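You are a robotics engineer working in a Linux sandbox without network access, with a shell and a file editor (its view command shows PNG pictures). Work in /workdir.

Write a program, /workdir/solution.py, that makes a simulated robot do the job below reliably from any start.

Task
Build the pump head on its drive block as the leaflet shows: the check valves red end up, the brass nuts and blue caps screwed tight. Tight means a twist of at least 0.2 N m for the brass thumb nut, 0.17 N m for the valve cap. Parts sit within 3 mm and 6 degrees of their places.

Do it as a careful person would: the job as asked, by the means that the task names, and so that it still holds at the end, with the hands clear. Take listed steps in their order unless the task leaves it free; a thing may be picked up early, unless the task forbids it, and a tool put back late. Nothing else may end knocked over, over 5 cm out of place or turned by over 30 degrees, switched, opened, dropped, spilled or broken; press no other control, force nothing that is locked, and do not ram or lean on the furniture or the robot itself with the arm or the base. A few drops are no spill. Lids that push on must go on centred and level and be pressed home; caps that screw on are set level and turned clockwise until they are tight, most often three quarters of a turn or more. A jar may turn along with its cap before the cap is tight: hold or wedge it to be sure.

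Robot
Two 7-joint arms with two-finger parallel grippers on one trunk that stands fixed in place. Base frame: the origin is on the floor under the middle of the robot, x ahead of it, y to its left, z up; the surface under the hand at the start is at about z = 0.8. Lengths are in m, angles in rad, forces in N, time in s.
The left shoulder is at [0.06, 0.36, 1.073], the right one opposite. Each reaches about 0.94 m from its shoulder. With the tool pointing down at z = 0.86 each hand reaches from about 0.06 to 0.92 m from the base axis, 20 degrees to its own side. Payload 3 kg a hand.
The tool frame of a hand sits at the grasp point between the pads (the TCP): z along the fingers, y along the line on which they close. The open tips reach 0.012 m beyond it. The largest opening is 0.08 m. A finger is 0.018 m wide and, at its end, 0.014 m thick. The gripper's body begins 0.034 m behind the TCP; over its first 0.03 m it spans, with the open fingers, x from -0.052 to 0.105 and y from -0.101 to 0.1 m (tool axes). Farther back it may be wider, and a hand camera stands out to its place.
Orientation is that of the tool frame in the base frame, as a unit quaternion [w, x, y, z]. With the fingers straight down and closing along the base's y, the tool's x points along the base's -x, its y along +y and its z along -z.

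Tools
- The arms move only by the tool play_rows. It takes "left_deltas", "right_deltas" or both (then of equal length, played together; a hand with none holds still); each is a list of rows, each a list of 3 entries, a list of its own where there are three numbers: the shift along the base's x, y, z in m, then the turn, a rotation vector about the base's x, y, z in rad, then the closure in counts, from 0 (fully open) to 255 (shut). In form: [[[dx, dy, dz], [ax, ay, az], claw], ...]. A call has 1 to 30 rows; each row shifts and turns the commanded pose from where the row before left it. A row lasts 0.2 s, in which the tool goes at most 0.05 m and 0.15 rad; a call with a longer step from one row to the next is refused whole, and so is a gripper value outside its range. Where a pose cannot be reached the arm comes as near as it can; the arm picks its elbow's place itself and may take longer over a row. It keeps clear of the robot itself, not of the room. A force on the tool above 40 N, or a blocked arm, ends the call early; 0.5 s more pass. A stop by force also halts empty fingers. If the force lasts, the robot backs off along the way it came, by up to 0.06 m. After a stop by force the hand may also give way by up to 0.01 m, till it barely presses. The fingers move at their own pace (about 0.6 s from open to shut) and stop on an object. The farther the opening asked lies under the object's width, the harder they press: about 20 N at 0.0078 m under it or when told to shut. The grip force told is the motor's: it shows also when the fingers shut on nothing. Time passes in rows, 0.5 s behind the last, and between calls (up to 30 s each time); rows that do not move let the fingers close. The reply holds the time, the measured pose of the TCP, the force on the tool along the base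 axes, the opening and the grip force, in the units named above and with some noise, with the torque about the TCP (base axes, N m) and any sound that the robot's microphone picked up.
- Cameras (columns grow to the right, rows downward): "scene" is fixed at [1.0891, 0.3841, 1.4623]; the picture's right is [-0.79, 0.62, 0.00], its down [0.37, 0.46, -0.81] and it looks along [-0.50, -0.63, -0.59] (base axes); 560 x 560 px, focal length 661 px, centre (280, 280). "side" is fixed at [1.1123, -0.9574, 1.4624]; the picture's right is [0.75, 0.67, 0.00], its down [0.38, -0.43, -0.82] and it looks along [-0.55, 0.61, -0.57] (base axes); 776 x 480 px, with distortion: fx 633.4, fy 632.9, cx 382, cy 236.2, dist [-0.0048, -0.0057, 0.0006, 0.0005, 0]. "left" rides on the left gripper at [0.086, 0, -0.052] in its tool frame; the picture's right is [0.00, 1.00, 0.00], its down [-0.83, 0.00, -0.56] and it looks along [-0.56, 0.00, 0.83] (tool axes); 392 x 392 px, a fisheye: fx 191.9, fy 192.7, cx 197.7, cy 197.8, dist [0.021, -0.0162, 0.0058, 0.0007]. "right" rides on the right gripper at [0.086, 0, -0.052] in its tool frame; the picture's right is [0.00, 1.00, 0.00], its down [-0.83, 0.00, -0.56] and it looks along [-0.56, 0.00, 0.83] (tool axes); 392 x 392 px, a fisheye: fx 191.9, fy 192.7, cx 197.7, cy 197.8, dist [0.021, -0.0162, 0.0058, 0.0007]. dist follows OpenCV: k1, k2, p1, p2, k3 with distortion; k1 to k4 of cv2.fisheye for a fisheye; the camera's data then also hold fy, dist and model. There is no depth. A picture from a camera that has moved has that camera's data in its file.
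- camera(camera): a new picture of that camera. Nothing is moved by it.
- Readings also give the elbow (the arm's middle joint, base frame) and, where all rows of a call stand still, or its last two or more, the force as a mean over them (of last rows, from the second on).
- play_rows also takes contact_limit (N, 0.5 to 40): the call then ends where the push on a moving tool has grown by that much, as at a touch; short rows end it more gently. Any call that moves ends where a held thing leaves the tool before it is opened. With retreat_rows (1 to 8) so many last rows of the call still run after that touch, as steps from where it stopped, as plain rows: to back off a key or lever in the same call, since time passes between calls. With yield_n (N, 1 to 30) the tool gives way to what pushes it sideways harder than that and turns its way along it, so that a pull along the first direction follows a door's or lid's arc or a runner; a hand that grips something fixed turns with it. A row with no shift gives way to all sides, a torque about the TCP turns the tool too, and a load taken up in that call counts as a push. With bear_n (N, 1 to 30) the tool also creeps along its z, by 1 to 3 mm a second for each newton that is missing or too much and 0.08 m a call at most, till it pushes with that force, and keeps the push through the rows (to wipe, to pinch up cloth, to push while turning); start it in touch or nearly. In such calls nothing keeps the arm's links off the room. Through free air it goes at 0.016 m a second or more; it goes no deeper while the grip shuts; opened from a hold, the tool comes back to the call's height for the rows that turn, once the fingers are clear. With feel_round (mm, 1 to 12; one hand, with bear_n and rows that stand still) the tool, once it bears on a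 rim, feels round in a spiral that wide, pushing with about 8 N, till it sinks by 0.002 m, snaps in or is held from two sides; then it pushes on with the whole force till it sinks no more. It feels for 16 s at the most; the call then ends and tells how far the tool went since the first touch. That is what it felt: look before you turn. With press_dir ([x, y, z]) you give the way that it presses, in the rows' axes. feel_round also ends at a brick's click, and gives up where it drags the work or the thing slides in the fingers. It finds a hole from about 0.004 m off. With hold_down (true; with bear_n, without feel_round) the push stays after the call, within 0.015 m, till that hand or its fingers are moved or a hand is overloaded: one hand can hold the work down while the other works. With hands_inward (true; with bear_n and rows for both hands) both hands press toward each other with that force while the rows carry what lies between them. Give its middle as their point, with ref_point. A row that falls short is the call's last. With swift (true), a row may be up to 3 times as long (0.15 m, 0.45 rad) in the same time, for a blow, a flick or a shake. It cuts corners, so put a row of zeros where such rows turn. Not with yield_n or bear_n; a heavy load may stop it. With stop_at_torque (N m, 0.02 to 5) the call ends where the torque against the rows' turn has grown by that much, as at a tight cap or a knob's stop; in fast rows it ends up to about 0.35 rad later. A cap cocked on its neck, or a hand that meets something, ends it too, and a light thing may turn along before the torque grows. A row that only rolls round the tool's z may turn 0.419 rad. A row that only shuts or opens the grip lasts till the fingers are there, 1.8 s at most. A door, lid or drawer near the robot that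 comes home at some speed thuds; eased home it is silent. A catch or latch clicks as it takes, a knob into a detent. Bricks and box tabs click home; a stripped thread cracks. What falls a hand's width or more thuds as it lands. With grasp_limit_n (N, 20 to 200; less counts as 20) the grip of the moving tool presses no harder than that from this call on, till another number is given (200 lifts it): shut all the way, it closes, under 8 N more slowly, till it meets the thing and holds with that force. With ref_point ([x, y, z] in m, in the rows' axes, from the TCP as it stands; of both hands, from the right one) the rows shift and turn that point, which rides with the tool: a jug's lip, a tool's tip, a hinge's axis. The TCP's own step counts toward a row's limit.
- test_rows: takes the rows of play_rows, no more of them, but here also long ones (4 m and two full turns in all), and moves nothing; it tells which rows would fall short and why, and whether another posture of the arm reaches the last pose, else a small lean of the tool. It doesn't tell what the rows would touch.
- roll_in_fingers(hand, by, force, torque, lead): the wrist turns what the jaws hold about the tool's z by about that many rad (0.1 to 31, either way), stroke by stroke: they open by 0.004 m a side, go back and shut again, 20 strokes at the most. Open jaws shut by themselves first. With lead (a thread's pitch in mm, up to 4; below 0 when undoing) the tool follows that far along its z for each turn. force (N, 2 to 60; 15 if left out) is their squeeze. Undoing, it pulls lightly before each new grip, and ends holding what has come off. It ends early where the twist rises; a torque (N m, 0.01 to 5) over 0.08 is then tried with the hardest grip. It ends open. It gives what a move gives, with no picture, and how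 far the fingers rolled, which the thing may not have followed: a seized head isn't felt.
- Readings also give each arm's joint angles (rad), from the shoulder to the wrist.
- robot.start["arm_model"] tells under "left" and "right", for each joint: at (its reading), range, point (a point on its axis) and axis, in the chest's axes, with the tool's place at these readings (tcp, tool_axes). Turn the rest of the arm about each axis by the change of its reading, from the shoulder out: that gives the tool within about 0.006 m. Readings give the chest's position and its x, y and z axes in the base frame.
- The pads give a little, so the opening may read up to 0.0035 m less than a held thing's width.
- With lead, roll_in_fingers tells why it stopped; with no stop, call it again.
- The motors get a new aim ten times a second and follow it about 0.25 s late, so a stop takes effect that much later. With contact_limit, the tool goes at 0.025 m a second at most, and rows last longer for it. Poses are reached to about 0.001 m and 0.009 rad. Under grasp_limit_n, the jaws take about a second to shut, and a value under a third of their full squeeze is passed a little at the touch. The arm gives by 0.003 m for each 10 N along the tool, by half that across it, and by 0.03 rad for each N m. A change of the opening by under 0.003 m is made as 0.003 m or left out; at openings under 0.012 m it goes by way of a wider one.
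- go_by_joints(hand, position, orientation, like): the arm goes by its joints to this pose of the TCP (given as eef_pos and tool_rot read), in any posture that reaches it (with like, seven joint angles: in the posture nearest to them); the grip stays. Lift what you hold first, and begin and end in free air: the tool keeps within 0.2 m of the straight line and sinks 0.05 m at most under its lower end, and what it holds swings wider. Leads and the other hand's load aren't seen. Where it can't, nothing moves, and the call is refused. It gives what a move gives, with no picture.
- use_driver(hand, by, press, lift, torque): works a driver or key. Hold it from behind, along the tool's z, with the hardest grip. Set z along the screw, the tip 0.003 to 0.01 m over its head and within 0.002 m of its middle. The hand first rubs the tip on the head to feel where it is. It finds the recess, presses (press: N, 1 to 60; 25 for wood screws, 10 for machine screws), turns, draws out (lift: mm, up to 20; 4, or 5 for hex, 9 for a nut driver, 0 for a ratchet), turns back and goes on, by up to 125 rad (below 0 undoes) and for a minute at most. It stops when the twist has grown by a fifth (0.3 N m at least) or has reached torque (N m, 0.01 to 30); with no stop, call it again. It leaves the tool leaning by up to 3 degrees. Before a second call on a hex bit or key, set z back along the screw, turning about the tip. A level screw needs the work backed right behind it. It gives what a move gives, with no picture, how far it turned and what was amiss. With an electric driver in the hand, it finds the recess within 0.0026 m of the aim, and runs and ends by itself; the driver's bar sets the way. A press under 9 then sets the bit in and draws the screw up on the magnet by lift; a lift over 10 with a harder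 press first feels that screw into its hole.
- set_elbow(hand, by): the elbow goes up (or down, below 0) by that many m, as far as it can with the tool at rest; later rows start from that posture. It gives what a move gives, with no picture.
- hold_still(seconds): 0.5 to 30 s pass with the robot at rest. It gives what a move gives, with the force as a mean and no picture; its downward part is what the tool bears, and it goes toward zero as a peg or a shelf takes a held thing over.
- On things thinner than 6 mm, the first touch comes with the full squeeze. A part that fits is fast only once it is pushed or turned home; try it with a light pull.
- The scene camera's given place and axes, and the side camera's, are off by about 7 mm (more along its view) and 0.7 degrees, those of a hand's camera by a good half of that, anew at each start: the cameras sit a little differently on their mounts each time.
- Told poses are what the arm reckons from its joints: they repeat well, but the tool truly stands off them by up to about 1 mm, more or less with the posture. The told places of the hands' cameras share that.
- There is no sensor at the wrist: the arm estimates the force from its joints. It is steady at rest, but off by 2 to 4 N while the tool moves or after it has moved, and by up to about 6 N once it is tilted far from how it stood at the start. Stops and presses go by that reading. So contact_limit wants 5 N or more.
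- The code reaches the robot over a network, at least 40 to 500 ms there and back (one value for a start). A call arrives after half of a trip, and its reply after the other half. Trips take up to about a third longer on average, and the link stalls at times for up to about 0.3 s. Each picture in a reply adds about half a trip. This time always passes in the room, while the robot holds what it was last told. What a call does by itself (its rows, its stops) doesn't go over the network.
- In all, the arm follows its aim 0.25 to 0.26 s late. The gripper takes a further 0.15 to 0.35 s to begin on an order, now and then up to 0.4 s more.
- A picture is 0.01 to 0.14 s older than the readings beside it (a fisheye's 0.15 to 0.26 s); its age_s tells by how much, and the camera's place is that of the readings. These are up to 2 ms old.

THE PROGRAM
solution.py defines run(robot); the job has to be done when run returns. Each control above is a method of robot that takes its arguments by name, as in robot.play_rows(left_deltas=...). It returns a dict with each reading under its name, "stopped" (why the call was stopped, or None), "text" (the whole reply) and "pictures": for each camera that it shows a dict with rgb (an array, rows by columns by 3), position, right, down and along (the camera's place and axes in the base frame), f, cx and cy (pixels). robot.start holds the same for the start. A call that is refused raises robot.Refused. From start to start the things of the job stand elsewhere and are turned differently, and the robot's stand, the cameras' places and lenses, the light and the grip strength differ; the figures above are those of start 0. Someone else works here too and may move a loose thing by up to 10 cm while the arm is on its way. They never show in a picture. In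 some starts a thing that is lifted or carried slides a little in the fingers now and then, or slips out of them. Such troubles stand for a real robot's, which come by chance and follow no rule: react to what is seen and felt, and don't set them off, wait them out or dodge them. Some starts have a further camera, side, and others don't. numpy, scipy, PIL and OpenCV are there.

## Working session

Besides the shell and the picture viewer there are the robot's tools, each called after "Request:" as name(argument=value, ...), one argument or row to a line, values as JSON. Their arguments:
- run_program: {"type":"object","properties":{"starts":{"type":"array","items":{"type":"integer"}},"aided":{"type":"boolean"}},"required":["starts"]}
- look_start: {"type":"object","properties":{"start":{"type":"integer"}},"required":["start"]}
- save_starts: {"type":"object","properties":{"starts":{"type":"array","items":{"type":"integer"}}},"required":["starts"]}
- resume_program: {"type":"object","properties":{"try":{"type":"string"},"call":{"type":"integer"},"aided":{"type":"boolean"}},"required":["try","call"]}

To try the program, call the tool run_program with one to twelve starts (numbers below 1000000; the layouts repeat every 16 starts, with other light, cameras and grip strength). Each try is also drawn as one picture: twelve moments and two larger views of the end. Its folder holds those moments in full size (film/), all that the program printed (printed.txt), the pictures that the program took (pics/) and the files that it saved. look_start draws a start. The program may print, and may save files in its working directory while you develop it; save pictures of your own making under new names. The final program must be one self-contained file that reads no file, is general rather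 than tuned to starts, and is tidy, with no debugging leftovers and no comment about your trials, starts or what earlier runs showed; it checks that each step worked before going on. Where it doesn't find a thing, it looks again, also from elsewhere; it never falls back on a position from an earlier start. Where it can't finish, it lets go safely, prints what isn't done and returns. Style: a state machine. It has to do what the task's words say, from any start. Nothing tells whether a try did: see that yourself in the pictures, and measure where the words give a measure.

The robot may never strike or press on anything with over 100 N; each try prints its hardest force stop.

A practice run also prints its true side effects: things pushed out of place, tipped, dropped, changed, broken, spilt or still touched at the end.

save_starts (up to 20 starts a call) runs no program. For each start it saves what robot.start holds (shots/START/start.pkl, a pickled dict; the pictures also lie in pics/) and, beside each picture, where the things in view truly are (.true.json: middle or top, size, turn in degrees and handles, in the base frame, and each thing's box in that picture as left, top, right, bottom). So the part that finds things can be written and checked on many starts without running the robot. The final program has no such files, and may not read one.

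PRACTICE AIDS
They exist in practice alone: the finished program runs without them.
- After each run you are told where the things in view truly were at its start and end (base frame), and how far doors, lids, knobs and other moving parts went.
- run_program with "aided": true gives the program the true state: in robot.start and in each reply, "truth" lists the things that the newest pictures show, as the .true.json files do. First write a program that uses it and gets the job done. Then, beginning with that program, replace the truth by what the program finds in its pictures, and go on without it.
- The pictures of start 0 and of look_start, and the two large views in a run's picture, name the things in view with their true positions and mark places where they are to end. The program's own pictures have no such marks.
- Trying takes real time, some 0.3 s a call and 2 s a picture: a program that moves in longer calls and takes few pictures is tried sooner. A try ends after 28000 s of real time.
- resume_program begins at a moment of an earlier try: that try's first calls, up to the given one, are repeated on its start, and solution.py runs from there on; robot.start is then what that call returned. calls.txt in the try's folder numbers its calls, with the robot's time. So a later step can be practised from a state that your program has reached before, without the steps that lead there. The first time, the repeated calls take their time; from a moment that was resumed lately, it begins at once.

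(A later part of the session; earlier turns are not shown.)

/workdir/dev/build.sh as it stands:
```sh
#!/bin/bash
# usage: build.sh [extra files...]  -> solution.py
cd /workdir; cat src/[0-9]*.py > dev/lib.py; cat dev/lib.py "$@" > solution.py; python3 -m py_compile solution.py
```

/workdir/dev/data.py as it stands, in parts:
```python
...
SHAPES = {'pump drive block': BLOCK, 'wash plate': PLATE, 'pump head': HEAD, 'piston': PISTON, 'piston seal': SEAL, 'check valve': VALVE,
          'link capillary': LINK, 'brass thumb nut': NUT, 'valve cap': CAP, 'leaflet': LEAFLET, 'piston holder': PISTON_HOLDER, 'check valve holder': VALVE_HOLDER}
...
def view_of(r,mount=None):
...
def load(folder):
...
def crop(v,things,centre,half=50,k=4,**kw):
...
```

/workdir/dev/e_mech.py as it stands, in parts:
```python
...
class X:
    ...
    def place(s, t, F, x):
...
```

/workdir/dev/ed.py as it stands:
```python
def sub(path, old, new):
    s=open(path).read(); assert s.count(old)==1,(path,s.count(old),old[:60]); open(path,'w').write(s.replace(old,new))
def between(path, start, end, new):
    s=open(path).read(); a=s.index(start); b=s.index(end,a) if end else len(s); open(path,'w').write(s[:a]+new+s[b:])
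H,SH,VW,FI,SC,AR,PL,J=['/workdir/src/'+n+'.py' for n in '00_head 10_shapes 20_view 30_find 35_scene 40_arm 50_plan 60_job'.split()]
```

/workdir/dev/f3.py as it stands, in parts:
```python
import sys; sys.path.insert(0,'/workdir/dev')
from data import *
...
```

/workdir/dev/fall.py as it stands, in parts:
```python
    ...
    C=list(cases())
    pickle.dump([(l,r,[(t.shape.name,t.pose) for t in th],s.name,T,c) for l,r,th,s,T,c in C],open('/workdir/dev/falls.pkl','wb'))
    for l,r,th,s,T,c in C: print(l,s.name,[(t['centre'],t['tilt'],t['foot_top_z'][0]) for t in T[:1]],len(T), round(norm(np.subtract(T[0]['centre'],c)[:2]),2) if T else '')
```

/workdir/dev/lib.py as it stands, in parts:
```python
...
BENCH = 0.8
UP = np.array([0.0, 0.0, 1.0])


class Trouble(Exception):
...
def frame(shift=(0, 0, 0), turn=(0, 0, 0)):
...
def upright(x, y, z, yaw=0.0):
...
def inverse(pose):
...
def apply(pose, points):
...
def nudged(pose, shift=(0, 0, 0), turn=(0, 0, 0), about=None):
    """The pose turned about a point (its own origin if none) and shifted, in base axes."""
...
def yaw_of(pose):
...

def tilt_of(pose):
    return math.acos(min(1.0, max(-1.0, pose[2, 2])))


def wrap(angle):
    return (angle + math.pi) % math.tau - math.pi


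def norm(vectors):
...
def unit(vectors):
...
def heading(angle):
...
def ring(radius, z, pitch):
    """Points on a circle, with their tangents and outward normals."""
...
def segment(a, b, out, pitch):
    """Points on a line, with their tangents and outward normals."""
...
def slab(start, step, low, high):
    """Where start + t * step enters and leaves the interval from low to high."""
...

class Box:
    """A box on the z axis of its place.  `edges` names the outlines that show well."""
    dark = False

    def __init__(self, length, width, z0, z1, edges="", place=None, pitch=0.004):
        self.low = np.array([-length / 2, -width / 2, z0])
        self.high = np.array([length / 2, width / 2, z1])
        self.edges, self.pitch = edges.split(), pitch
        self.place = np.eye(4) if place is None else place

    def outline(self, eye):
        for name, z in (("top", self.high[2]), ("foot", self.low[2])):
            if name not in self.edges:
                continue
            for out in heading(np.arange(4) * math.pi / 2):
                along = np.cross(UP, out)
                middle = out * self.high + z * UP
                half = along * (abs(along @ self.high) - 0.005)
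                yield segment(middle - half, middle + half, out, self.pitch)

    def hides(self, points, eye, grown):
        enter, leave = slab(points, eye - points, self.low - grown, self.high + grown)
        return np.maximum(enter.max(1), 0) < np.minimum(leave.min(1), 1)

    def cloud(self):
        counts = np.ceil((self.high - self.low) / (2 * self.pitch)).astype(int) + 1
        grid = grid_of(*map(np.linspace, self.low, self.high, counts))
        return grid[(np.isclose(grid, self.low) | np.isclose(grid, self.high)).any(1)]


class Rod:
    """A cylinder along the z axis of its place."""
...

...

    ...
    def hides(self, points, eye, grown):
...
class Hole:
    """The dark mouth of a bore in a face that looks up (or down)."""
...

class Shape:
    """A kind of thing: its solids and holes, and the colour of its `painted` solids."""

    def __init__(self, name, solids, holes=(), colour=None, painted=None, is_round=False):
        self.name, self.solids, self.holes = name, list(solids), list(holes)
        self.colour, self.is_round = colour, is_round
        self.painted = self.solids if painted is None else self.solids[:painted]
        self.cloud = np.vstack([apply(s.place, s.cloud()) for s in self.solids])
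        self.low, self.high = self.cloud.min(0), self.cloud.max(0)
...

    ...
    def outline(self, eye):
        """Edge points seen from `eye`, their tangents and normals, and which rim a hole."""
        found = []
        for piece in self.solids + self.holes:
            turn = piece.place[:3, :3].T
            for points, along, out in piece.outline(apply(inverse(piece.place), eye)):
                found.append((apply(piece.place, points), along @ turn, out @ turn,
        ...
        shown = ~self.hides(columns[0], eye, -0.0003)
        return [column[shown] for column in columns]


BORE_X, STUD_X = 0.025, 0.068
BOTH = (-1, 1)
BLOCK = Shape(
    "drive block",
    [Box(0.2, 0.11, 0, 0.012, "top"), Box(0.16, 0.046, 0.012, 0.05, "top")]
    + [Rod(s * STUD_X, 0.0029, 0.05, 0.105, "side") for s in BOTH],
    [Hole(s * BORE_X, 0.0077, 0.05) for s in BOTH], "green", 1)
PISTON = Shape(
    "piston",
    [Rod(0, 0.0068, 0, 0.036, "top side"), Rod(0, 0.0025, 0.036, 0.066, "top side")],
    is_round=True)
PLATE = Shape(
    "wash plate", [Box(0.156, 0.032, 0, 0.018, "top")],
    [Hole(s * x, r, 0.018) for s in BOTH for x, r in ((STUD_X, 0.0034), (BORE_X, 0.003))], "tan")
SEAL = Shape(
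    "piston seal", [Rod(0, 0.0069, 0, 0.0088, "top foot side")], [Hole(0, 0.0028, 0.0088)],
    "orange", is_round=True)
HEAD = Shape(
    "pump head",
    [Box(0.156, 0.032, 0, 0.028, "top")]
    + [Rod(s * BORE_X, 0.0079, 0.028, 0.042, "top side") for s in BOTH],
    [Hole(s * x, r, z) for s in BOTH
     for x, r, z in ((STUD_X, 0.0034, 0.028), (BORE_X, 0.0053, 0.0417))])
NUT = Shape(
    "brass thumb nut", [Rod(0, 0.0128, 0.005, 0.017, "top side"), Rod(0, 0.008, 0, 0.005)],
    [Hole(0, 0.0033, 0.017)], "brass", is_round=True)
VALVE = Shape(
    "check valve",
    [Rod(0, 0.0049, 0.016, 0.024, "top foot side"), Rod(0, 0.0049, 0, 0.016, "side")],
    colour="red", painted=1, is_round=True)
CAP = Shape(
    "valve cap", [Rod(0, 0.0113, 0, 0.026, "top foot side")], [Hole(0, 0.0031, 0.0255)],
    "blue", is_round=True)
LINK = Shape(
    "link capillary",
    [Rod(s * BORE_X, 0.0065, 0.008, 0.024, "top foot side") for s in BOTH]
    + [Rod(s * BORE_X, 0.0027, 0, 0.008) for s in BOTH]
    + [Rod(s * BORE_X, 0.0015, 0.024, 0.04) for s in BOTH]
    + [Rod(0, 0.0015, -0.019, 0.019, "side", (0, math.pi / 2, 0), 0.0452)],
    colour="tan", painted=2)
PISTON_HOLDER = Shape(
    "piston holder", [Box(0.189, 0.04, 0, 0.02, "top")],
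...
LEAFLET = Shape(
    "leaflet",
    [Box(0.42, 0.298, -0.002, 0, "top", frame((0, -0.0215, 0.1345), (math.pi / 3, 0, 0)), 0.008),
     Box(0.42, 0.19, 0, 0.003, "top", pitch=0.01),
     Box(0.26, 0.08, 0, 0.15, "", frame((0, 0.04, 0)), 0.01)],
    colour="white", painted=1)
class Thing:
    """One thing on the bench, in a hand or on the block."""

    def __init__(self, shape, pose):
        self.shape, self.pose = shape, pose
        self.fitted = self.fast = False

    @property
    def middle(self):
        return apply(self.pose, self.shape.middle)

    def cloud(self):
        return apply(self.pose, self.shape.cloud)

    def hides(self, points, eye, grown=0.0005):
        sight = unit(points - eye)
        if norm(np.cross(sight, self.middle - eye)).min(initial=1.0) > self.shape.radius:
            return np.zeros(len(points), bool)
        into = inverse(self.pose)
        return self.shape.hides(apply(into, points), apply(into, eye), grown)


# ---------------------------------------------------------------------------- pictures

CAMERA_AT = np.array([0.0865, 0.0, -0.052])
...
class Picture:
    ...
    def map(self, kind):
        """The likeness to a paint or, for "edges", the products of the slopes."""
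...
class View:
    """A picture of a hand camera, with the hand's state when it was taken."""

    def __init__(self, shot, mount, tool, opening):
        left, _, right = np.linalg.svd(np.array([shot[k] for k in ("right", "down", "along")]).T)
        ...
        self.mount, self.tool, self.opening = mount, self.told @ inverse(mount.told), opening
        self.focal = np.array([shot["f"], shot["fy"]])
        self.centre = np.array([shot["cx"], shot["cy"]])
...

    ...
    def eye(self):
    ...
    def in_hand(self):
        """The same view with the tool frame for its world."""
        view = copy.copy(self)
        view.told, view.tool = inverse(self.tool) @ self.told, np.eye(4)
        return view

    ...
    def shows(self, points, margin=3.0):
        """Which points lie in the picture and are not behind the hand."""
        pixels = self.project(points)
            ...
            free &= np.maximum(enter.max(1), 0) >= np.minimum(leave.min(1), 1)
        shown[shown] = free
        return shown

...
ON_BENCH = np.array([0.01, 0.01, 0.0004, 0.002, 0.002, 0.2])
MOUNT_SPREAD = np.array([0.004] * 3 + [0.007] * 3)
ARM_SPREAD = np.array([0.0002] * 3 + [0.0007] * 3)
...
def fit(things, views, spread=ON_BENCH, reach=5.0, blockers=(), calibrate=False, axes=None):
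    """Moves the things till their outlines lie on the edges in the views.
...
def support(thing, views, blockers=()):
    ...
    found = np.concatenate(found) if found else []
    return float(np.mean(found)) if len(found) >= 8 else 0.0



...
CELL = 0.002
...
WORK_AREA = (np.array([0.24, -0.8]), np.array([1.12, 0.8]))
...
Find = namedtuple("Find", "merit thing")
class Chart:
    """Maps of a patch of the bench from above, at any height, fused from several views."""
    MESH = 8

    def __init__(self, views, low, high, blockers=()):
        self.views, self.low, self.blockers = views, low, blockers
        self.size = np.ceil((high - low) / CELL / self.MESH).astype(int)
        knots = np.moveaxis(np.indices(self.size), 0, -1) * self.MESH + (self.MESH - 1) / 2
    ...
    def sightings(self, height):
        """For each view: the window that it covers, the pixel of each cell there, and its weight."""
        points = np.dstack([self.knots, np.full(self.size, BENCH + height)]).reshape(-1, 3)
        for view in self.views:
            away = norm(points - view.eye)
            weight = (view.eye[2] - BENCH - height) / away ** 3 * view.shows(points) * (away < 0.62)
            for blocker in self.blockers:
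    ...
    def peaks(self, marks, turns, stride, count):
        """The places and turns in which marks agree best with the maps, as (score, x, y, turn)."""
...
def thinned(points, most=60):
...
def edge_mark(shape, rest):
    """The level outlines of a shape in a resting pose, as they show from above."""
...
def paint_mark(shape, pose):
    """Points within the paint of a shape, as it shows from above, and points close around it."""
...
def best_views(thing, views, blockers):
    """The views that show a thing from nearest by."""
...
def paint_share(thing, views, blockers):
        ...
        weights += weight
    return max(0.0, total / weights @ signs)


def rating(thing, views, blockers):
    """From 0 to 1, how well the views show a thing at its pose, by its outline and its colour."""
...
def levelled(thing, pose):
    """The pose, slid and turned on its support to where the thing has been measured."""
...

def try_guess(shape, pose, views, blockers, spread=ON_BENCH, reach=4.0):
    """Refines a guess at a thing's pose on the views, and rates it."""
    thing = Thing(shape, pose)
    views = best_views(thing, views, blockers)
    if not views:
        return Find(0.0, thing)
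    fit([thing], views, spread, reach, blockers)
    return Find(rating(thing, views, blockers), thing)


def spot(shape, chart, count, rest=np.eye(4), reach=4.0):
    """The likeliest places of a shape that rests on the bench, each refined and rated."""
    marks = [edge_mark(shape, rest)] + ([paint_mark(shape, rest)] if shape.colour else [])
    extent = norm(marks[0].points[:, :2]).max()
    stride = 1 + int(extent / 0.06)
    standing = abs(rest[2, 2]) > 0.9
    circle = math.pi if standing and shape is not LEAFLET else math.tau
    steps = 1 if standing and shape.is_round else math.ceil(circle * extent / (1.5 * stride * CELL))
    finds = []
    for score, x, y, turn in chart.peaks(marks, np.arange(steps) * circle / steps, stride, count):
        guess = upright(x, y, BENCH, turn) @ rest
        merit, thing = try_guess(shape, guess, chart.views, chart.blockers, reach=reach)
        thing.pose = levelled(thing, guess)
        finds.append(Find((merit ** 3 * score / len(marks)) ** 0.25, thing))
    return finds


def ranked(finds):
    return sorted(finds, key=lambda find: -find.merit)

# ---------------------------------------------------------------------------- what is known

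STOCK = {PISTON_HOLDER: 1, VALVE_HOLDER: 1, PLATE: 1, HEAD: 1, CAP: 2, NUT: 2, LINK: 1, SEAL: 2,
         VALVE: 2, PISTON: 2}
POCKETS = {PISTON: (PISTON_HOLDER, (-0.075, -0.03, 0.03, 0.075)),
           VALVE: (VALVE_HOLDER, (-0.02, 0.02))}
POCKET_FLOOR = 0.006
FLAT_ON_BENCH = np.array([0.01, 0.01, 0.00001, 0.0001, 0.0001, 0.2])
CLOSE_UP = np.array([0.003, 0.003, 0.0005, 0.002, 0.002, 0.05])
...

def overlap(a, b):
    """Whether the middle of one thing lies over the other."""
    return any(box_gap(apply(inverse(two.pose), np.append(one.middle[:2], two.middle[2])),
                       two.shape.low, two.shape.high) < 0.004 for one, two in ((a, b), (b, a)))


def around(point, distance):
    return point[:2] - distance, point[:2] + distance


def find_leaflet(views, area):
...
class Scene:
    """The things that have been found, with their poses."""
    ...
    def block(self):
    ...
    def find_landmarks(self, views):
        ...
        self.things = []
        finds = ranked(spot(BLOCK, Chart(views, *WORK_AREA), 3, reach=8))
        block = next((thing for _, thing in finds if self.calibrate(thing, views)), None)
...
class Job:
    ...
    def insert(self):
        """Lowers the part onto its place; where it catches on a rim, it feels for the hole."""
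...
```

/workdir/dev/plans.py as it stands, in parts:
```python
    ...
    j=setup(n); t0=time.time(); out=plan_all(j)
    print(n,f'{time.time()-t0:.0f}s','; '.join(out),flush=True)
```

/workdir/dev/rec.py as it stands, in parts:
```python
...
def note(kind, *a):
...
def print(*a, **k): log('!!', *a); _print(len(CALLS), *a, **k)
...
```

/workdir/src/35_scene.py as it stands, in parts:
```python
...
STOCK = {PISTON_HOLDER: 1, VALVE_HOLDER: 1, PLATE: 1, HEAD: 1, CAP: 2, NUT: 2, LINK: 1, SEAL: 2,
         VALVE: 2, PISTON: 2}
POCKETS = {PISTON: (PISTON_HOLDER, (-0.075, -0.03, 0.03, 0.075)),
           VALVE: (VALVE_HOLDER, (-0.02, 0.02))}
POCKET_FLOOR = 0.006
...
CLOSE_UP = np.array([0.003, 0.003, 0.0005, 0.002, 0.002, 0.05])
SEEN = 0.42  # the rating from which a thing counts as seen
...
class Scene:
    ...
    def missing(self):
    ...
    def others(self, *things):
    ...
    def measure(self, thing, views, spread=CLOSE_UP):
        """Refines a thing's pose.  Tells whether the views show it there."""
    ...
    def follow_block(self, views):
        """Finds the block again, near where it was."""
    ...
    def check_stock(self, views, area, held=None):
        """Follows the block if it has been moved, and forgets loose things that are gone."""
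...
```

View /workdir/v/a.png

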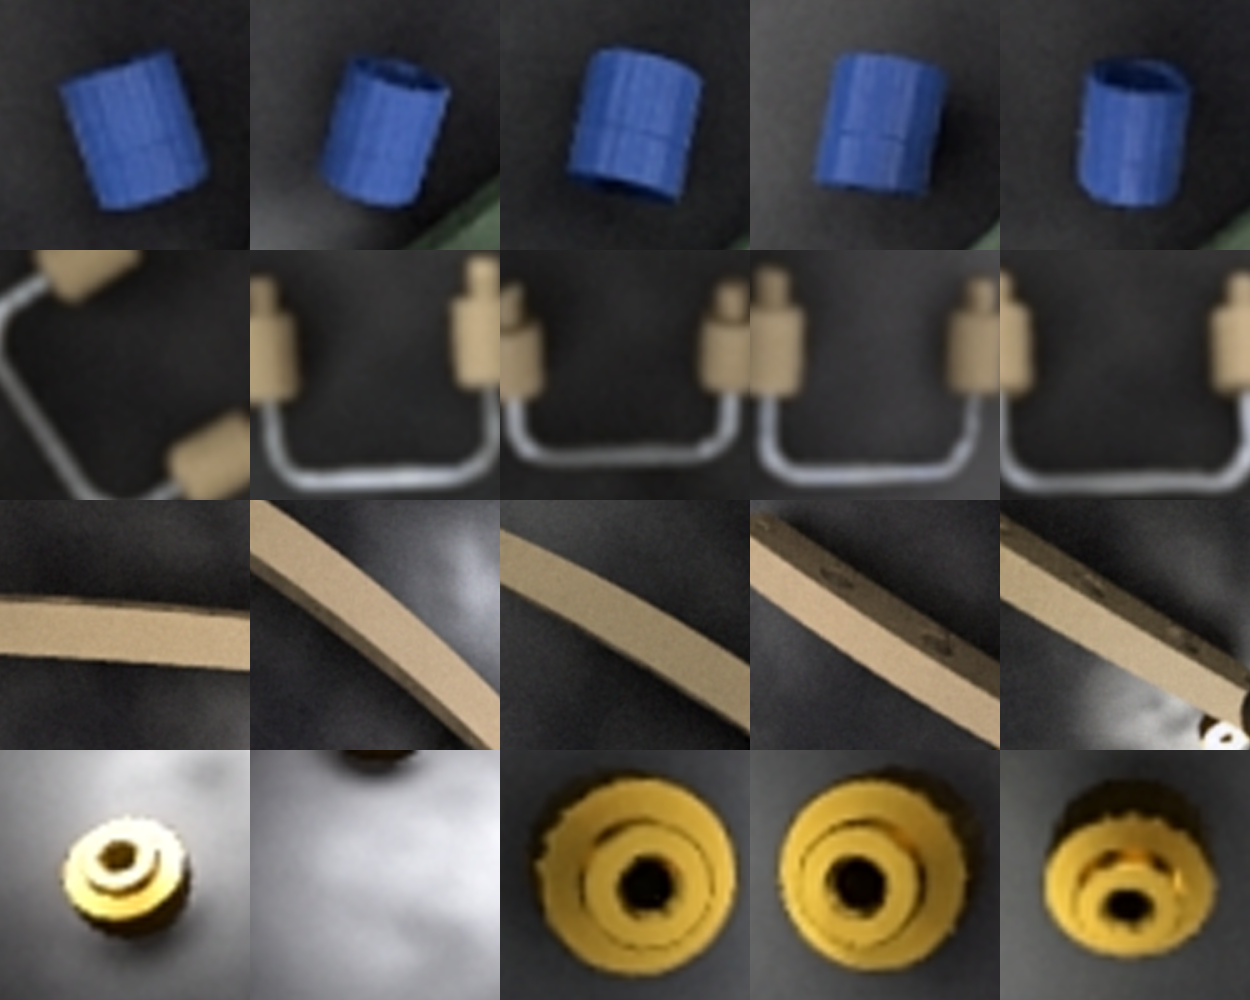

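```bash
cd /workdir && cp -r src old/v26 && cat > /tmp/e1.py <<'E'
import sys; sys.path.insert(0,'/workdir/dev')
from ed import *
# ---- shapes
between(SH,'class Box:','    def hides(self, points, eye, grown):\n        enter, leave = slab(points, eye - points','''class Solid:
    """A piece of a shape.  `edges` show well from above; `low_edges` show from the side or below."""
    dark = False

    def __init__(self, edges, low_edges, place):
        self.edges, self.low_edges, self.place = edges.split(), low_edges.split(), place

    def shown(self, from_above):
        return self.edges if from_above else self.edges + self.low_edges


class Box(Solid):
    """A box on the z axis of its place."""

    def __init__(self, length, width, z0, z1, edges="", low_edges="", place=np.eye(4), pitch=0.004):
        super().__init__(edges, low_edges, place)
        self.low = np.array([-length / 2, -width / 2, z0])
        self.high = np.array([length / 2, width / 2, z1])
        self.pitch = pitch

    def outline(self, eye, from_above):
        edges = self.shown(from_above)
        for out in heading(np.arange(4) * math.pi / 2):
            along = np.cross(UP, out)
            middle, half = out * self.high, along * abs(along @ self.high)
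            for name, z in (("top", self.high[2]), ("foot", self.low[2])):
                if name in edges:
                    start, end = (middle + sign * (half - 0.005 * along) + z * UP for sign in BOTH)
                    yield segment(start, end, out, self.pitch)
            if "side" in edges:
                corner = middle + half
                yield segment(corner + self.low * UP, corner + self.high * UP, unit(out + along), self.pitch)

''')
between(SH,'class Rod:','    def hides(self, points, eye, grown):\n        step = eye - points','''class Rod(Solid):
    """A cylinder along the z axis of its place."""

    def __init__(self, x, radius, z0, z1, edges="", low_edges="", turn=(0, 0, 0), z=0.0):
        super().__init__(edges, low_edges, frame((x, 0, z), turn))
        self.radius, self.z0, self.z1 = radius, z0, z1

    def outline(self, eye, from_above):
        edges = self.shown(from_above)
        if "top" in edges:
            yield ring(self.radius, self.z1, 0.002)
        if "foot" in edges:
            yield ring(self.radius, self.z0, 0.002)
        away = math.hypot(eye[0], eye[1])
        if "side" in edges and away > 2 * self.radius:
            for sign in BOTH:
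                out = heading(math.atan2(eye[1], eye[0]) + sign * math.acos(self.radius / away))
                foot = out * self.radius
                yield segment(foot + self.z0 * UP, foot + self.z1 * UP, out, 0.003)

''')
sub(SH,'''    def outline(self, eye):
        if self.facing''','''    def outline(self, eye, _from_above):
        if self.facing''')
between(SH,'class Shape:','        self.painted =','''class Shape:
    """A kind of thing: its solids and holes, the colour of its `painted` solids, and the tilts
    (about its x axis) in which it can come to rest after a fall."""

    def __init__(self, name, solids, holes=(), colour=None, painted=None, is_round=False, tilts=()):
        self.name, self.solids, self.holes = name, list(solids), list(holes)
        self.colour, self.is_round, self.tilts = colour, is_round, (0.0, *tilts)
''')
sub(SH,'''        found = []
        for piece in self.solids + self.holes:''','''        found, from_above = [], unit(eye - self.middle)[2] > 0.4
        for piece in self.solids + self.holes:''')
sub(SH,'piece.outline(apply(inverse(piece.place), eye)):','piece.outline(apply(inverse(piece.place), eye), from_above):')
sub(SH,'''        return [column[shown] for column in columns]

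''','''        return [column[shown] for column in columns]

    def laid(self, tilt):
        """The pose at a tilt, with its middle over the origin and its lowest point at no height."""
        pose = frame(turn=(tilt, 0, 0))
        return nudged(pose, -np.append(apply(pose, self.middle)[:2], apply(pose, self.cloud)[:, 2].min()))

''')
between(SH,'BORE_X, STUD_X = 0.025','PISTON_HOLDER = Shape','''BORE_X, STUD_X = 0.025, 0.068
LYING, OVERTURNED = math.pi / 2, math.pi
BLOCK = Shape(
    "drive block",
    [Box(0.2, 0.11, 0, 0.012, "top"), Box(0.16, 0.046, 0.012, 0.05, "top")]
    + [Rod(s * STUD_X, 0.0029, 0.05, 0.105, "side") for s in BOTH],
    [Hole(s * BORE_X, 0.0077, 0.05) for s in BOTH], "green", 1)
PISTON = Shape(
    "piston",
    [Rod(0, 0.0068, 0, 0.036, "top side", "foot"), Rod(0, 0.0025, 0.036, 0.066, "top side")],
    is_round=True, tilts=(LYING, LYING - 0.25, LYING + 0.25))
PLATE = Shape(
    "wash plate", [Box(0.156, 0.032, 0, 0.018, "top", "foot side")],
    [Hole(s * x, r, 0.018) for s in BOTH for x, r in ((STUD_X, 0.0034), (BORE_X, 0.003))],
    "tan", tilts=(LYING,))
SEAL = Shape(
    "piston seal", [Rod(0, 0.0069, 0, 0.0088, "top foot side")],
    [Hole(0, 0.0028, 0.0088), Hole(0, 0.0028, 0, -1)], "orange", is_round=True, tilts=(LYING,))
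HEAD = Shape(
    "pump head",
    [Box(0.156, 0.032, 0, 0.028, "top", "foot side")]
    + [Rod(s * BORE_X, 0.0079, 0.028, 0.042, "top side") for s in BOTH],
    [Hole(s * x, r, z) for s in BOTH
     for x, r, z in ((STUD_X, 0.0034, 0.028), (BORE_X, 0.0053, 0.0417))], tilts=(LYING,))
NUT = Shape(
    "brass thumb nut",
    [Rod(0, 0.0128, 0.005, 0.017, "top side", "foot"), Rod(0, 0.008, 0, 0.005, "", "foot side")],
    [Hole(0, 0.0033, 0.017), Hole(0, 0.0033, 0, -1)], "brass",
    is_round=True, tilts=(0.8, LYING, OVERTURNED))
VALVE = Shape(
    "check valve",
    [Rod(0, 0.0049, 0.016, 0.024, "top foot side"), Rod(0, 0.0049, 0, 0.016, "side", "foot")],
    colour="red", painted=1, is_round=True, tilts=(LYING, OVERTURNED))
CAP = Shape(
    "valve cap", [Rod(0, 0.0113, 0, 0.026, "top foot side")],
    [Hole(0, 0.0031, 0.0255), Hole(0, 0.009, 0, -1)], "blue", is_round=True, tilts=(LYING, OVERTURNED))
LINK = Shape(
    "link capillary",
    [Rod(s * BORE_X, 0.0065, 0.008, 0.024, "top foot side") for s in BOTH]
    + [Rod(s * BORE_X, 0.0027, 0, 0.008, "", "foot side") for s in BOTH]
    + [Rod(s * BORE_X, 0.0015, 0.024, 0.04, "", "side") for s in BOTH]
    + [Rod(0, 0.0015, -0.019, 0.019, "side", turn=(0, math.pi / 2, 0), z=0.0452)],
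    colour="tan", painted=2, tilts=(LYING,))
''')
sub(SH,'''    [Box(0.42, 0.298, -0.002, 0, "top", frame((0, -0.0215, 0.1345), (math.pi / 3, 0, 0)), 0.008),''','''    [Box(0.42, 0.298, -0.002, 0, "top", "", frame((0, -0.0215, 0.1345), (math.pi / 3, 0, 0)), 0.008),''')
sub(SH,'Box(0.26, 0.08, 0, 0.15, "", frame((0, 0.04, 0)), 0.01)]','Box(0.26, 0.08, 0, 0.15, place=frame((0, 0.04, 0)), pitch=0.01)]')
sub(H,'UP = np.array([0.0, 0.0, 1.0])\n','UP = np.array([0.0, 0.0, 1.0])\nBOTH = (-1, 1)\n')
sub(SH,'''    """One thing on the bench, in a hand or on the block."""

    def __init__(self, shape, pose):
        self.shape, self.pose = shape, pose
        self.fitted = self.fast = False
''','''    """One thing on the bench, in a hand or on the block."""

    def __init__(self, shape, pose):
        self.shape, self.pose = shape, pose
        self.doubtful = self.held = self.fitted = self.fast = False
''')
sub(SH,'''    def cloud(self):
        return apply(self.pose, self.shape.cloud)
''','''    @property
    def floor(self):
        return self.cloud()[:, 2].min()

    @property
    def tilt(self):
        return math.acos(np.clip(self.pose[2, 2], -1, 1))

    def cloud(self):
        return apply(self.pose, self.shape.cloud)

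    def resting(self, tilt, floor=BENCH):
        """The same thing where it is, turned the shortest way to a tilt and set on a floor."""
        hinge = np.cross(UP, self.pose[:3, 2])
        yaw = math.atan2(hinge[1], hinge[0]) if norm(hinge) > 0.4 else yaw_of(self.pose)
        return Thing(self.shape, upright(*self.middle[:2], floor, yaw) @ self.shape.laid(tilt))
''')
between(H,'def tilt_of(pose):','def wrap(','')
# ---- views
sub(VW,'''    """A picture of a hand camera, with the hand's state when it was taken."""

    def __init__(self, shot, mount, tool, opening):''','''    """A picture of a hand camera, with the hand's state and its load when it was taken."""

    def __init__(self, shot, mount, tool, opening, load=None):''')
sub(VW,'''        self.focal = np.array''','''        self.load = copy.copy(load)
        self.focal = np.array''')
sub(VW,'''        """The same view with the tool frame for its world."""
        view = copy.copy(self)
        view.told, view.tool = inverse(self.tool) @ self.told, np.eye(4)''','''        """The same view with the tool frame for its world, to look at the load."""
        view = copy.copy(self)
        view.told, view.tool, view.load = inverse(self.tool) @ self.told, np.eye(4), None''')
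sub(VW,'''are not behind the hand."""''','''are not behind the hand or its load."""''')
sub(VW,'''        shown[shown] = free
''','''        if self.load:
            free &= ~self.load.hides(points[shown], self.eye)
        shown[shown] = free
''')
sub(VW,'''else 0.0

''','''else 0.0
''')
E
python3 /tmp/e1.py && grep -n "tilt_of" src/* dev/rec.py
```

```text
(no output)
```

```bash
cd /workdir && cat > /tmp/e2.py <<'E'
import sys; sys.path.insert(0,'/workdir/dev')
from ed import *
sub(FI,'''    """Maps of a patch of the bench from above, at any height, fused from several views."""''','''    """Maps of an area from above, at any height over a floor, fused from several views."""''')
sub(FI,'''    def __init__(self, views, low, high, blockers=()):
        self.views, self.low, self.blockers = views, low, blockers
''','''    def __init__(self, views, area, blockers=(), floor=BENCH):
        low, high = area
        self.views, self.low, self.blockers, self.floor = views, low, blockers, floor
''')
sub(FI,'np.full(self.size, BENCH + height)','np.full(self.size, self.floor + height)')
sub(FI,'weight = (view.eye[2] - BENCH - height) / away','weight = (view.eye[2] - self.floor - height) / away')
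sub(FI,'''    return max(0.0, total / weights @ signs)
''','''    within = signs > 0
    seen = (weights[within] > 1).mean()
    return max(0.0, total / weights @ np.where(within, signs / max(seen, 0.25), signs))
''')
between(FI,'def try_guess(','def ranked(','''def try_guess(shape, pose, views, blockers, spread=ON_BENCH, reach=4.0):
    """Refines a guess at a thing's pose on the views, and rates it."""
    thing = Thing(shape, pose)
    views = best_views(thing, views, blockers)
    if views:
        fit([thing], views, spread, reach, blockers)
    if not views or abs((thing.middle - apply(pose, shape.middle))[2]) > 0.0003 + 5 * spread[2]:
        return Find(0.0, thing)
    return Find(rating(thing, views, blockers), thing)


def spot(shape, chart, count, tilt=0.0, reach=4.0):
    """The likeliest places of a shape that rests on the chart's floor, each refined and rated."""
    standing = tilt in (0.0, OVERTURNED)
    rest = shape.laid(tilt) if tilt else np.eye(4)
    marks = [edge_mark(shape, rest)] + ([paint_mark(shape, rest)] if shape.colour else [])
    extent = norm(marks[0].points[:, :2]).max()
    stride = 1 + int(extent / 0.06)
    circle = math.pi if standing and shape is not LEAFLET else math.tau
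    steps = 1 if standing and shape.is_round else math.ceil(circle * extent / (1.5 * stride * CELL))
    finds = []
    for score, x, y, turn in chart.peaks(marks, np.arange(steps) * circle / steps, stride, count):
        for about in (0,) if standing else (0, math.pi):
            guess = upright(x, y, chart.floor, turn + about) @ rest
            merit, thing = try_guess(shape, guess, chart.views, chart.blockers,
                                     ON_BENCH if standing else TUMBLED, reach)
            if standing:
                thing.pose = levelled(thing, guess)
            elif abs(thing.tilt - LYING) < 0.08 and abs(thing.floor - chart.floor) < 0.0025:
                thing = thing.resting(LYING, chart.floor)
            else:
                merit *= thing.floor > chart.floor - 0.0025
                thing = thing.resting(thing.tilt, max(thing.floor, chart.floor))
            finds.append(Find((merit ** 3 * score / len(marks)) ** 0.25, thing))
    return finds


''')
sub(VW,'MOUNT_SPREAD =','TUMBLED = np.array([0.01, 0.01, 0.002, 0.08, 0.08, 0.2])\nMOUNT_SPREAD =')
# ---- scene
between(SC,'def overlap(a, b):','def around(','''def overlap(a, b):
    """Whether two things claim the same room: the core of the smaller lies within the larger."""
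    small, large = sorted((a, b), key=lambda thing: thing.shape.radius)
    if norm(small.middle - large.middle) > small.shape.radius + large.shape.radius:
        return False
    core = apply(inverse(large.pose), small.middle + 0.6 * (thinned(small.cloud()) - small.middle))
    return any(large.shape.hides(core, point, 0.0)[i] for i, point in enumerate(core))


''')
E
echo; grep -n "hides" src/*
```

```text
src/10_shapes.py:58:    def hides(self, points, eye, grown):
src/10_shapes.py:88:    def hides(self, points, eye, grown):
src/10_shapes.py:129:    def hides(self, points, eye, grown, solids=None):
src/10_shapes.py:133:            hidden |= solid.hides(apply(into, points), apply(into, eye), grown)
src/10_shapes.py:145:        shown = ~self.hides(columns[0], eye, -0.0003)
src/10_shapes.py:239:    def hides(self, points, eye, grown=0.0005):
src/10_shapes.py:244:        return self.shape.hides(apply(into, points), apply(into, eye), grown)
src/20_view.py:155:            free &= ~self.load.hides(points[shown], self.eye)
src/20_view.py:173:            shown &= ~other.hides(points, view.eye)
src/30_find.py:30:                weight[blocker.hides(points, view.eye, 0.006)] = 0
src/30_find.py:115:        within, close, about = (shape.hides(local, eye, grown, shape.painted)
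src/30_find.py:118:        within &= ~shape.hides(local, eye, 0.0, covers)
```

```bash
cd /workdir && python3 - <<'E'
s=open('/tmp/e2.py').read()
s=s.replace('''    core = apply(inverse(large.pose), small.middle + 0.6 * (thinned(small.cloud()) - small.middle))
    return any(large.shape.hides(core, point, 0.0)[i] for i, point in enumerate(core))
''','''    spokes = thinned(small.cloud()) - small.middle
    core = apply(inverse(large.pose), small.middle + np.vstack([0.2 * spokes, 0.6 * spokes]))
    return large.shape.hides(core, core + 0.0001, 0.0).any()
''')
s+='''
sub(SC,'spot(LEAFLET, Chart(views, *area), 5, reach=10)','spot(LEAFLET, Chart(views, area), 5, reach=10)')
sub(SC,'Chart(views, *WORK_AREA)','Chart(views, WORK_AREA)')
sub(SC,'Chart(views, *around(block.middle, 0.25))','Chart(views, around(block.middle, 0.25))')
sub(SC,"""        self.things = []

    def all_of""","""        self.things = []
        self.astray = set()  # the kinds of which one has been lost from sight
        self.illusions = []  # finds that did not bear a closer look

    def all_of""")
sub(SC,"""        return [thing for thing in self.things if thing not in things]
""","""        return [thing for thing in self.things if thing not in things and not thing.held]

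    def forget(self, thing):
        self.things.remove(thing)
        self.astray.add(thing.shape)
""")
between(SC,'    def check_stock(',None,\'\'\'    def check_stock(self, views, area):
        """Follows the block if it has been moved, and forgets loose things that are gone."""
        for thing in self.others(self.leaflet):
            if thing.fitted or not within(area, thing.middle) or not best_views(thing, views, self.others()):
                continue
            if self.measure(thing, views):
                continue
            if thing.shape is BLOCK:
                self.follow_block(views)
            else:
                self.forget(thing)

    def in_pockets(self, shape, views):
        holder, pockets = POCKETS.get(shape, (None, ()))
        for thing, x in itertools.product(self.all_of(holder), pockets):
            guess = thing.pose @ frame((x, 0, POCKET_FLOOR))
            merit, found = try_guess(shape, guess, views, self.others(), CLOSE_UP)
            yield Find(merit, Thing(shape, levelled(found, guess)))

    def fallen(self, shape, views, area):
        """Finds of a part in any of its tilts, on the bench or on top of a larger thing."""
        charts = [(Chart(views, area, [self.leaflet]), None)]
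        for thing in self.others(self.leaflet):
            for box in thing.shape.solids:
                if isinstance(box, Box) and thing.tilt < 0.1 and within(area, thing.middle, thing.shape.radius):
                    top = apply(thing.pose, box.cloud())
                    ledge = top[:, :2].min(0) - 0.04, top[:, :2].max(0) + 0.04
                    charts.append((Chart(views, ledge, [self.leaflet], top[:, 2].max()), thing))
        for (chart, bearer), tilt in itertools.product(charts, shape.tilts):
            for find in spot(shape, chart, 4, tilt, admit=functools.partial(self.has_room, bearer=bearer)):
                yield find

    def take_stock(self, views, area):
        """Looks in the views for what is missing, the larger things first."""
        chart = Chart(views, area, [self.block, self.leaflet])
        for shape in self.missing():
            fell = shape in self.astray and len(shape.tilts) > 1
            finds = self.fallen(shape, views, area) if fell else spot(shape, chart, STOCK[shape] + 5)
            finds = [find for find in finds if not any(overlap(find.thing, thing) for thing in self.others())]
            finds = ranked(self.discounted(*find) for find in [*finds, *self.in_pockets(shape, views)])
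            note("stock", shape, finds)
            for merit, found in finds:
                known = self.all_of(shape)
                if merit > SEEN and len(known) < STOCK[shape] and not any(
                        overlap(found, thing) for thing in known):
                    found.doubtful = fell
                    self.things.append(found)

    def discounted(self, merit, thing):
        doubts = sum(other.shape is thing.shape and overlap(other, thing) for other in self.illusions)
        return Find(merit * 0.75 ** doubts, thing)
\'\'\')
sub(SC,'def find_leaflet(',\'\'\'def within(area, point, margin=0.0):
    return (area[0] - margin < point[:2]).all() and (point[:2] < area[1] + margin).all()


def find_leaflet(\'\'\')
'''
open('/tmp/e2.py','w').write(s)
E
python3 /tmp/e2.py; sed -n '/def fallen/,/def take_stock/p' src/35_scene.py
```

```text
    def fallen(self, shape, views, area):
        """Finds of a part in any of its tilts, on the bench or on top of a larger thing."""
        charts = [(Chart(views, area, [self.leaflet]), None)]
        for thing in self.others(self.leaflet):
            for box in thing.shape.solids:
                if isinstance(box, Box) and thing.tilt < 0.1 and within(area, thing.middle, thing.shape.radius):
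                    top = apply(thing.pose, box.cloud())
                    ledge = top[:, :2].min(0) - 0.04, top[:, :2].max(0) + 0.04
                    charts.append((Chart(views, ledge, [self.leaflet], top[:, 2].max()), thing))
        for (chart, bearer), tilt in itertools.product(charts, shape.tilts):
            for find in spot(shape, chart, 4, tilt, admit=functools.partial(self.has_room, bearer=bearer)):
                yield find

    def take_stock(self, views, area):
```

```bash
cd /workdir && cat > /tmp/e3.py <<'E'
import sys; sys.path.insert(0,'/workdir/dev')
from ed import *
sub(SH,'''    def hides(self, points, eye, grown=0.0005):''','''    def contains(self, points):
        local = apply(inverse(self.pose), points)
        return self.shape.hides(local, local + 0.0001, 0.0)

    def hides(self, points, eye, grown=0.0005):''')
between(SC,'    spokes = thinned(','def around(','''    spokes = thinned(small.cloud()) - small.middle
    return large.contains(small.middle + np.vstack([0.2 * spokes, 0.6 * spokes])).any()


''')
between(SC,'    def fallen(','    def discounted(','''    def plausible(self, thing):
        """Whether a thing would be free of the others, and borne by the bench or by one of them."""
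        others, points = self.others(), thing.cloud()
        under = points[points[:, 2] < thing.floor + 0.002] - 0.004 * UP
        return not any(overlap(thing, other) for other in others) and (
            thing.floor < BENCH + 0.005 or any(other.contains(under).any() for other in others))

    def charts_for_falls(self, views, area):
        """Charts of the bench and of the flat tops on it, wherever a falling part can land."""
        yield Chart(views, area, [self.leaflet])
        for thing in self.others(self.leaflet):
            if thing.tilt < 0.1 and within(area, thing.middle, thing.shape.radius):
                for box in (solid for solid in thing.shape.solids if isinstance(solid, Box)):
                    points = apply(thing.pose, box.cloud())
                    low, high = points.min(0), points.max(0)
                    yield Chart(views, (low[:2] - 0.04, high[:2] + 0.04), [self.leaflet], high[2])

    def take_stock(self, views, area):
        """Looks in the views for what is missing, the larger things first."""
        bench = Chart(views, area, [self.block, self.leaflet])
        for shape in self.missing():
            fell = shape in self.astray and len(shape.tilts) > 1
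            charts = self.charts_for_falls(views, area) if fell else [bench]
            finds = [find for chart in charts for tilt in (shape.tilts if fell else [0.0])
                     for find in spot(shape, chart, STOCK[shape] + 2, tilt, admit=self.plausible)]
            finds = ranked(self.discounted(*find) for find in [*finds, *self.in_pockets(shape, views)])
            note("stock", shape, finds)
            for merit, found in finds:
                known = self.all_of(shape)
                if merit > SEEN and len(known) < STOCK[shape] and not any(
                        overlap(found, thing) for thing in known):
                    found.doubtful = fell
                    self.things.append(found)

''')
between(FI,'def spot(','def ranked(','''def refined(guess, chart, reach):
    """The find that comes of a guess, at rest on the chart's floor unless it leans on something."""
    standing = abs(guess.pose[2, 2]) > 0.99
    merit, thing = try_guess(guess.shape, guess.pose, chart.views, chart.blockers,
                             ON_BENCH if standing else TUMBLED, reach)
    if standing:
        return Find(merit, Thing(guess.shape, levelled(thing, guess.pose)))
    gap = thing.floor - chart.floor
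    if abs(thing.tilt - LYING) < 0.08 and abs(gap) < 0.0025:
        return Find(merit, thing.resting(LYING, chart.floor))
    return Find(merit * (gap > -0.0025), thing.resting(thing.tilt, chart.floor + max(gap, 0.0)))


def spot(shape, chart, count, tilt=0.0, reach=4.0, admit=lambda thing: True):
    """The likeliest places of a shape at a tilt on the chart's floor, each refined and rated."""
    standing = tilt in (0.0, OVERTURNED)
    rest = shape.laid(tilt) if tilt else np.eye(4)
    marks = [edge_mark(shape, rest)] + ([paint_mark(shape, rest)] if shape.colour else [])
    extent = norm(marks[0].points[:, :2]).max()
    stride = 1 + int(extent / 0.06)
    circle = math.pi if standing and shape is not LEAFLET else math.tau
    steps = 1 if standing and shape.is_round else math.ceil(circle * extent / (1.5 * stride * CELL))
    peaks = ((score, upright(x, y, chart.floor, turn))
             for score, x, y, turn in chart.peaks(marks, np.arange(steps) * circle / steps, stride, 8 * count))
    finds = []
    for score, place in itertools.islice((peak for peak in peaks if admit(Thing(shape, peak[1] @ rest))), count):
        for about in (0,) if standing else (0, math.pi):
            merit, thing = refined(Thing(shape, place @ upright(0, 0, 0, about) @ rest), chart, reach)
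            if admit(thing):
                finds.append(Find((merit ** 3 * score / len(marks)) ** 0.25, thing))
    return finds


''')
sub(SC,'3, reach=8)','3, reach=8)')
E
python3 /tmp/e3.py; dev/build.sh; cat > dev/f4.py <<'E'
import sys,time; sys.path.insert(0,'/workdir/dev')
from data import *
BY={s.name:s for s in SHAPES.values()}
C=pickle.load(open('/workdir/dev/falls.pkl','rb'))
sel=sys.argv[1:]
for l,r,th,s,T,c in C:
    if sel and not any(x in l or x in s for x in sel): continue
    shape=BY[s]; M={'left':None,'right':None}; V=[view_of(x) for x in r]
    sc=Scene(); sc.things=[Thing(BY[n],p) for n,p in th]
    if not sc.all_of(LEAFLET): sc.things.append(Thing(LEAFLET,upright(2,2,.8)))
    if not sc.all_of(BLOCK): sc.things.append(Thing(BLOCK,upright(2,3,.8)))
    sc.astray={shape}; sc.missing=lambda:[shape]; got=[]; lib.note=lambda k,sh,f: got.extend(f)
    t0=time.time(); sc.take_stock(V,around(np.array(c),.2))
    def d(t): return min((norm(np.subtract(x['centre'],t.middle)) for x in T),default=9)
    good=[f for f in got if d(f.thing)<.006]; bad=[f for f in got if d(f.thing)>.02]
    fm=lambda f:f"{f.merit:.2f}/t{math.degrees(f.thing.tilt):.0f}/y{math.degrees(yaw_of(f.thing.pose)):.0f}/z{(f.thing.floor-.8)*1e3:.0f}/d{d(f.thing)*1e3:.0f}"
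    print(l,s.split()[-1],[(x['tilt'],round(x['centre'][2]-.8,3)) for x in T],f'{time.time()-t0:.0f}s','good',*map(fm,good[:4]),'| bad',*map(fm,bad[:2]),flush=True)
E
export OMP_NUM_THREADS=1; (timeout 550 python3 dev/f4.py piston > /tmp/a.txt 2>&1 &  timeout 550 python3 dev/f4.py valve nut head plate link > /tmp/b.txt 2>&1; wait); cat /tmp/a.txt /tmp/b.txt
```

```text
start10/drop09 seal [(0, 0.004), (0, 0.004)] 2s good 0.78/t0/y-0/z0/d1 0.60/t110/y-177/z0/d4 0.60/t70/y3/z0/d4 0.60/t0/y0/z0/d2 | bad 0.03/t0/y-0/z20/d71 0.03/t0/y-0/z20/d110
start10/drop10 seal [(0, 0.004)] 2s good 0.78/t0/y0/z0/d1 0.61/t108/y90/z0/d4 0.61/t72/y-90/z0/d4 | bad 0.08/t112/y-87/z4/d100 0.08/t68/y93/z4/d100
start10/drop12 piston [(90, 0.007), (90, 0.007)] 4s good 0.59/t90/y5/z0/d0 0.58/t98/y2/z4/d4 0.49/t100/y-26/z2/d4 0.44/t90/y152/z0/d3 | bad 0.59/t102/y70/z52/d157 0.41/t0/y-0/z50/d205
start10/drop13 piston [(90, 0.007)] 5s good 0.48/t90/y-28/z0/d2 0.46/t90/y152/z0/d3 0.41/t81/y-27/z0/d5 0.00/t86/y-27/z0/d2 | bad 0.36/t100/y85/z14/d134 0.36/t107/y83/z12/d146
start14/drop12 piston [(90, 0.027), (90, 0.007)] 5s good 0.58/t90/y-178/z20/d1 0.57/t90/y36/z0/d1 0.56/t90/y36/z0/d1 0.56/t90/y-146/z0/d4 | bad 0.52/t0/y-0/z50/d147 0.49/t102/y-143/z51/d145
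start14/drop13 piston [(90, 0.007)] 5s good 0.57/t90/y35/z0/d1 0.56/t90/y37/z0/d1 0.56/t90/y35/z0/d1 0.45/t95/y-144/z0/d4 | bad 0.70/t0/y90/z6/d158 0.47/t90/y-160/z12/d202
start3/drop10 seal [(0, 0.004)] 1s good 0.77/t0/y0/z0/d1 0.61/t106/y-93/z0/d4 0.61/t74/y87/z0/d4 | bad 0.07/t0/y-0/z0/d173 0.02/t78/y-99/z20/d128
start3/drop12 piston [(0, 0.053), (90, 0.007)] 5s good 0.56/t0/y-0/z20/d1 | bad 0.38/t90/y-163/z12/d247 0.36/t106/y-163/z14/d206
start3/drop13 piston [(0, 0.053)] 5s good 0.62/t0/y-0/z20/d1 | bad 0.35/t0/y0/z0/d229 0.34/t77/y-82/z0/d225
start8/drop12 piston [(0, 0.039), (90, 0.007)] 5s good 0.65/t0/y93/z6/d1 0.55/t90/y19/z0/d1 0.49/t90/y-169/z0/d1 0.41/t99/y-155/z3/d5 | bad 0.40/t0/y-0/z12/d206 0.38/t97/y152/z13/d224
start8/drop13 piston [(0, 0.039)] 5s good 0.65/t0/y93/z6/d0 | bad 0.40/t90/y-41/z12/d240 0.38/t90/y147/z12/d267
start7#54 piston [(90, 0.027)] 4s good 0.58/t90/y-1/z20/d1 0.58/t90/y-1/z20/d1 0.00/t106/y-178/z20/d5 | bad 0.48/t80/y-77/z12/d255 0.47/t97/y-77/z15/d257
start9#41 piston [(89, 0.027)] 4s good 0.55/t90/y-77/z20/d1 0.00/t87/y-76/z20/d2 0.00/t81/y100/z20/d5 | bad 0.48/t95/y2/z1/d207 0.47/t90/y2/z0/d217
start2#41 piston [(90, 0.007)] 4s good 0.57/t90/y110/z0/d1 0.56/t90/y110/z0/d1 0.00/t83/y-66/z0/d4 0.00/t83/y114/z0/d4 | bad 0.45/t80/y174/z0/d154 0.45/t71/y142/z0/d179
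start13#41 piston [(90, 0.007)] 5s good 0.60/t90/y55/z0/d1 0.57/t90/y54/z0/d1 0.53/t90/y50/z0/d2 0.49/t90/y-130/z0/d4 | bad 0.43/t90/y56/z12/d65 0.41/t100/y-79/z18/d244
start10/drop01 capillary [(0, 0.023)] 3s good 0.72/t0/y10/z0/d1 | bad 0.35/t0/y63/z0/d46 0.33/t0/y115/z0/d40
start10/drop02 cap [(90, 0.012), (0, 0.013)] 2s good 0.76/t90/y-147/z0/d1 0.75/t90/y33/z0/d1 0.70/t0/y0/z0/d1 0.57/t180/y-0/z0/d1 | bad 0.20/t90/y-4/z50/d78 0.19/t90/y176/z50/d78
start10/drop03 cap [(0, 0.013)] 1s good 0.76/t0/y0/z0/d1 0.60/t180/y0/z0/d1 0.00/t72/y0/z0/d4 0.00/t105/y178/z0/d4 | bad 0.14/t90/y-3/z50/d132 0.13/t87/y-4/z53/d112
start10/drop04 valve [(90, 0.005), (90, 0.005)] 2s good 0.61/t90/y-90/z0/d1 0.58/t90/y-135/z0/d1 0.00/t90/y88/z0/d1 0.00/t90/y45/z0/d1 | bad 0.17/t0/y0/z0/d51 0.11/t180/y-0/z0/d56
start10/drop05 valve [(90, 0.005)] 2s good 0.65/t90/y-132/z0/d0 0.00/t90/y49/z0/d0 | bad 0.20/t0/y-0/z0/d52 0.19/t180/y-0/z0/d57
start10/drop06 nut [(0, 0.008), (0, 0.008)] 2s good 0.83/t0/y0/z0/d1 0.75/t12/y-93/z0/d3 0.62/t180/y-0/z0/d1 0.58/t33/y88/z0/d4 | bad 0.52/t59/y159/z50/d110 0.47/t39/y177/z13/d43
start10/drop07 nut [(0, 0.008)] 4s good 0.77/t0/y0/z0/d1 0.67/t15/y178/z0/d2 0.54/t31/y-4/z0/d5 0.36/t67/y-126/z0/d5 | bad 0.13/t48/y-115/z1/d160 0.08/t81/y11/z18/d147
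start10/drop08 head [(0, 0.021)] 1s good 0.71/t0/y71/z0/d0 | bad 0.36/t0/y71/z0/d50 0.35/t0/y71/z0/d50
start10/drop11 plate [(0, 0.009)] 2s good 0.81/t0/y124/z0/d0 | bad 0.13/t0/y46/z28/d80 0.12/t90/y2/z28/d182
start14/drop11 plate [(0, 0.009)] 2s good 0.83/t0/y130/z0/d1 | bad 0.24/t106/y89/z0/d210 0.13/t0/y43/z0/d90
start3/drop01 capillary [(90, 0.006)] 3s good 0.68/t90/y6/z0/d1 | bad 0.26/t0/y75/z0/d54 0.21/t0/y96/z0/d45
start3/drop02 cap [(0, 0.013), (0, 0.013)] 2s good 0.76/t0/y0/z0/d1 0.73/t0/y0/z0/d1 0.60/t180/y0/z0/d1 0.59/t180/y0/z0/d1 | bad 0.28/t0/y0/z0/d229 0.25/t96/y107/z50/d152
start3/drop03 cap [(0, 0.013)] 3s good 0.77/t0/y-0/z0/d0 0.61/t180/y-0/z0/d0 0.00/t95/y2/z0/d2 0.00/t77/y-178/z0/d1 | bad 0.27/t0/y0/z50/d167 0.25/t180/y-0/z50/d167
start3/drop04 valve [(0, 0.012), (90, 0.005)] 2s good 0.68/t0/y0/z0/d1 0.57/t90/y85/z0/d1 0.50/t180/y-0/z0/d1 0.00/t90/y-95/z0/d1 | bad 0.15/t0/y0/z0/d153 0.14/t180/y0/z0/d161
start3/drop05 valve [(90, 0.005)] 3s good 0.64/t90/y81/z0/d0 0.00/t90/y-100/z0/d0 | bad 0.20/t112/y-148/z0/d211 0.16/t0/y0/z0/d206
start3/drop08 head [(0, 0.021)] 2s good 0.67/t0/y53/z0/d1 | bad 0.36/t0/y53/z0/d51 0.34/t0/y53/z0/d49
start8/drop11 plate [(0, 0.009)] 1s good 0.79/t0/y139/z0/d1 | bad 0.19/t90/y1/z0/d195 0.19/t90/y-179/z0/d194
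start12#75 plate [(90, 0.016)] 3s good 0.74/t90/y170/z0/d0 0.70/t90/y-10/z0/d0 | bad 0.17/t0/y90/z28/d274 0.16/t0/y90/z28/d267
```

```bash
cd /workdir && export OMP_NUM_THREADS=1; cat > dev/f3.py <<'E'
import sys; sys.path.insert(0,'/workdir/dev')
from data import *
C=pickle.load(open('dev/falls.pkl','rb'))
rows=[]
for l,r,th,s,T,c in C:
    if l in sys.argv[1:]:
        rows.append(np.hstack([cv2.resize(crop(view_of(x),[],np.array(T[0]['centre']),48,3),(270,270)) for x in r]))
cv2.imwrite('v/a.png',np.vstack(rows))
E
python3 dev/f3.py start10/drop13 start14/drop13 start7#54 start13#41 start10/drop12
```

```text
(no output)
```

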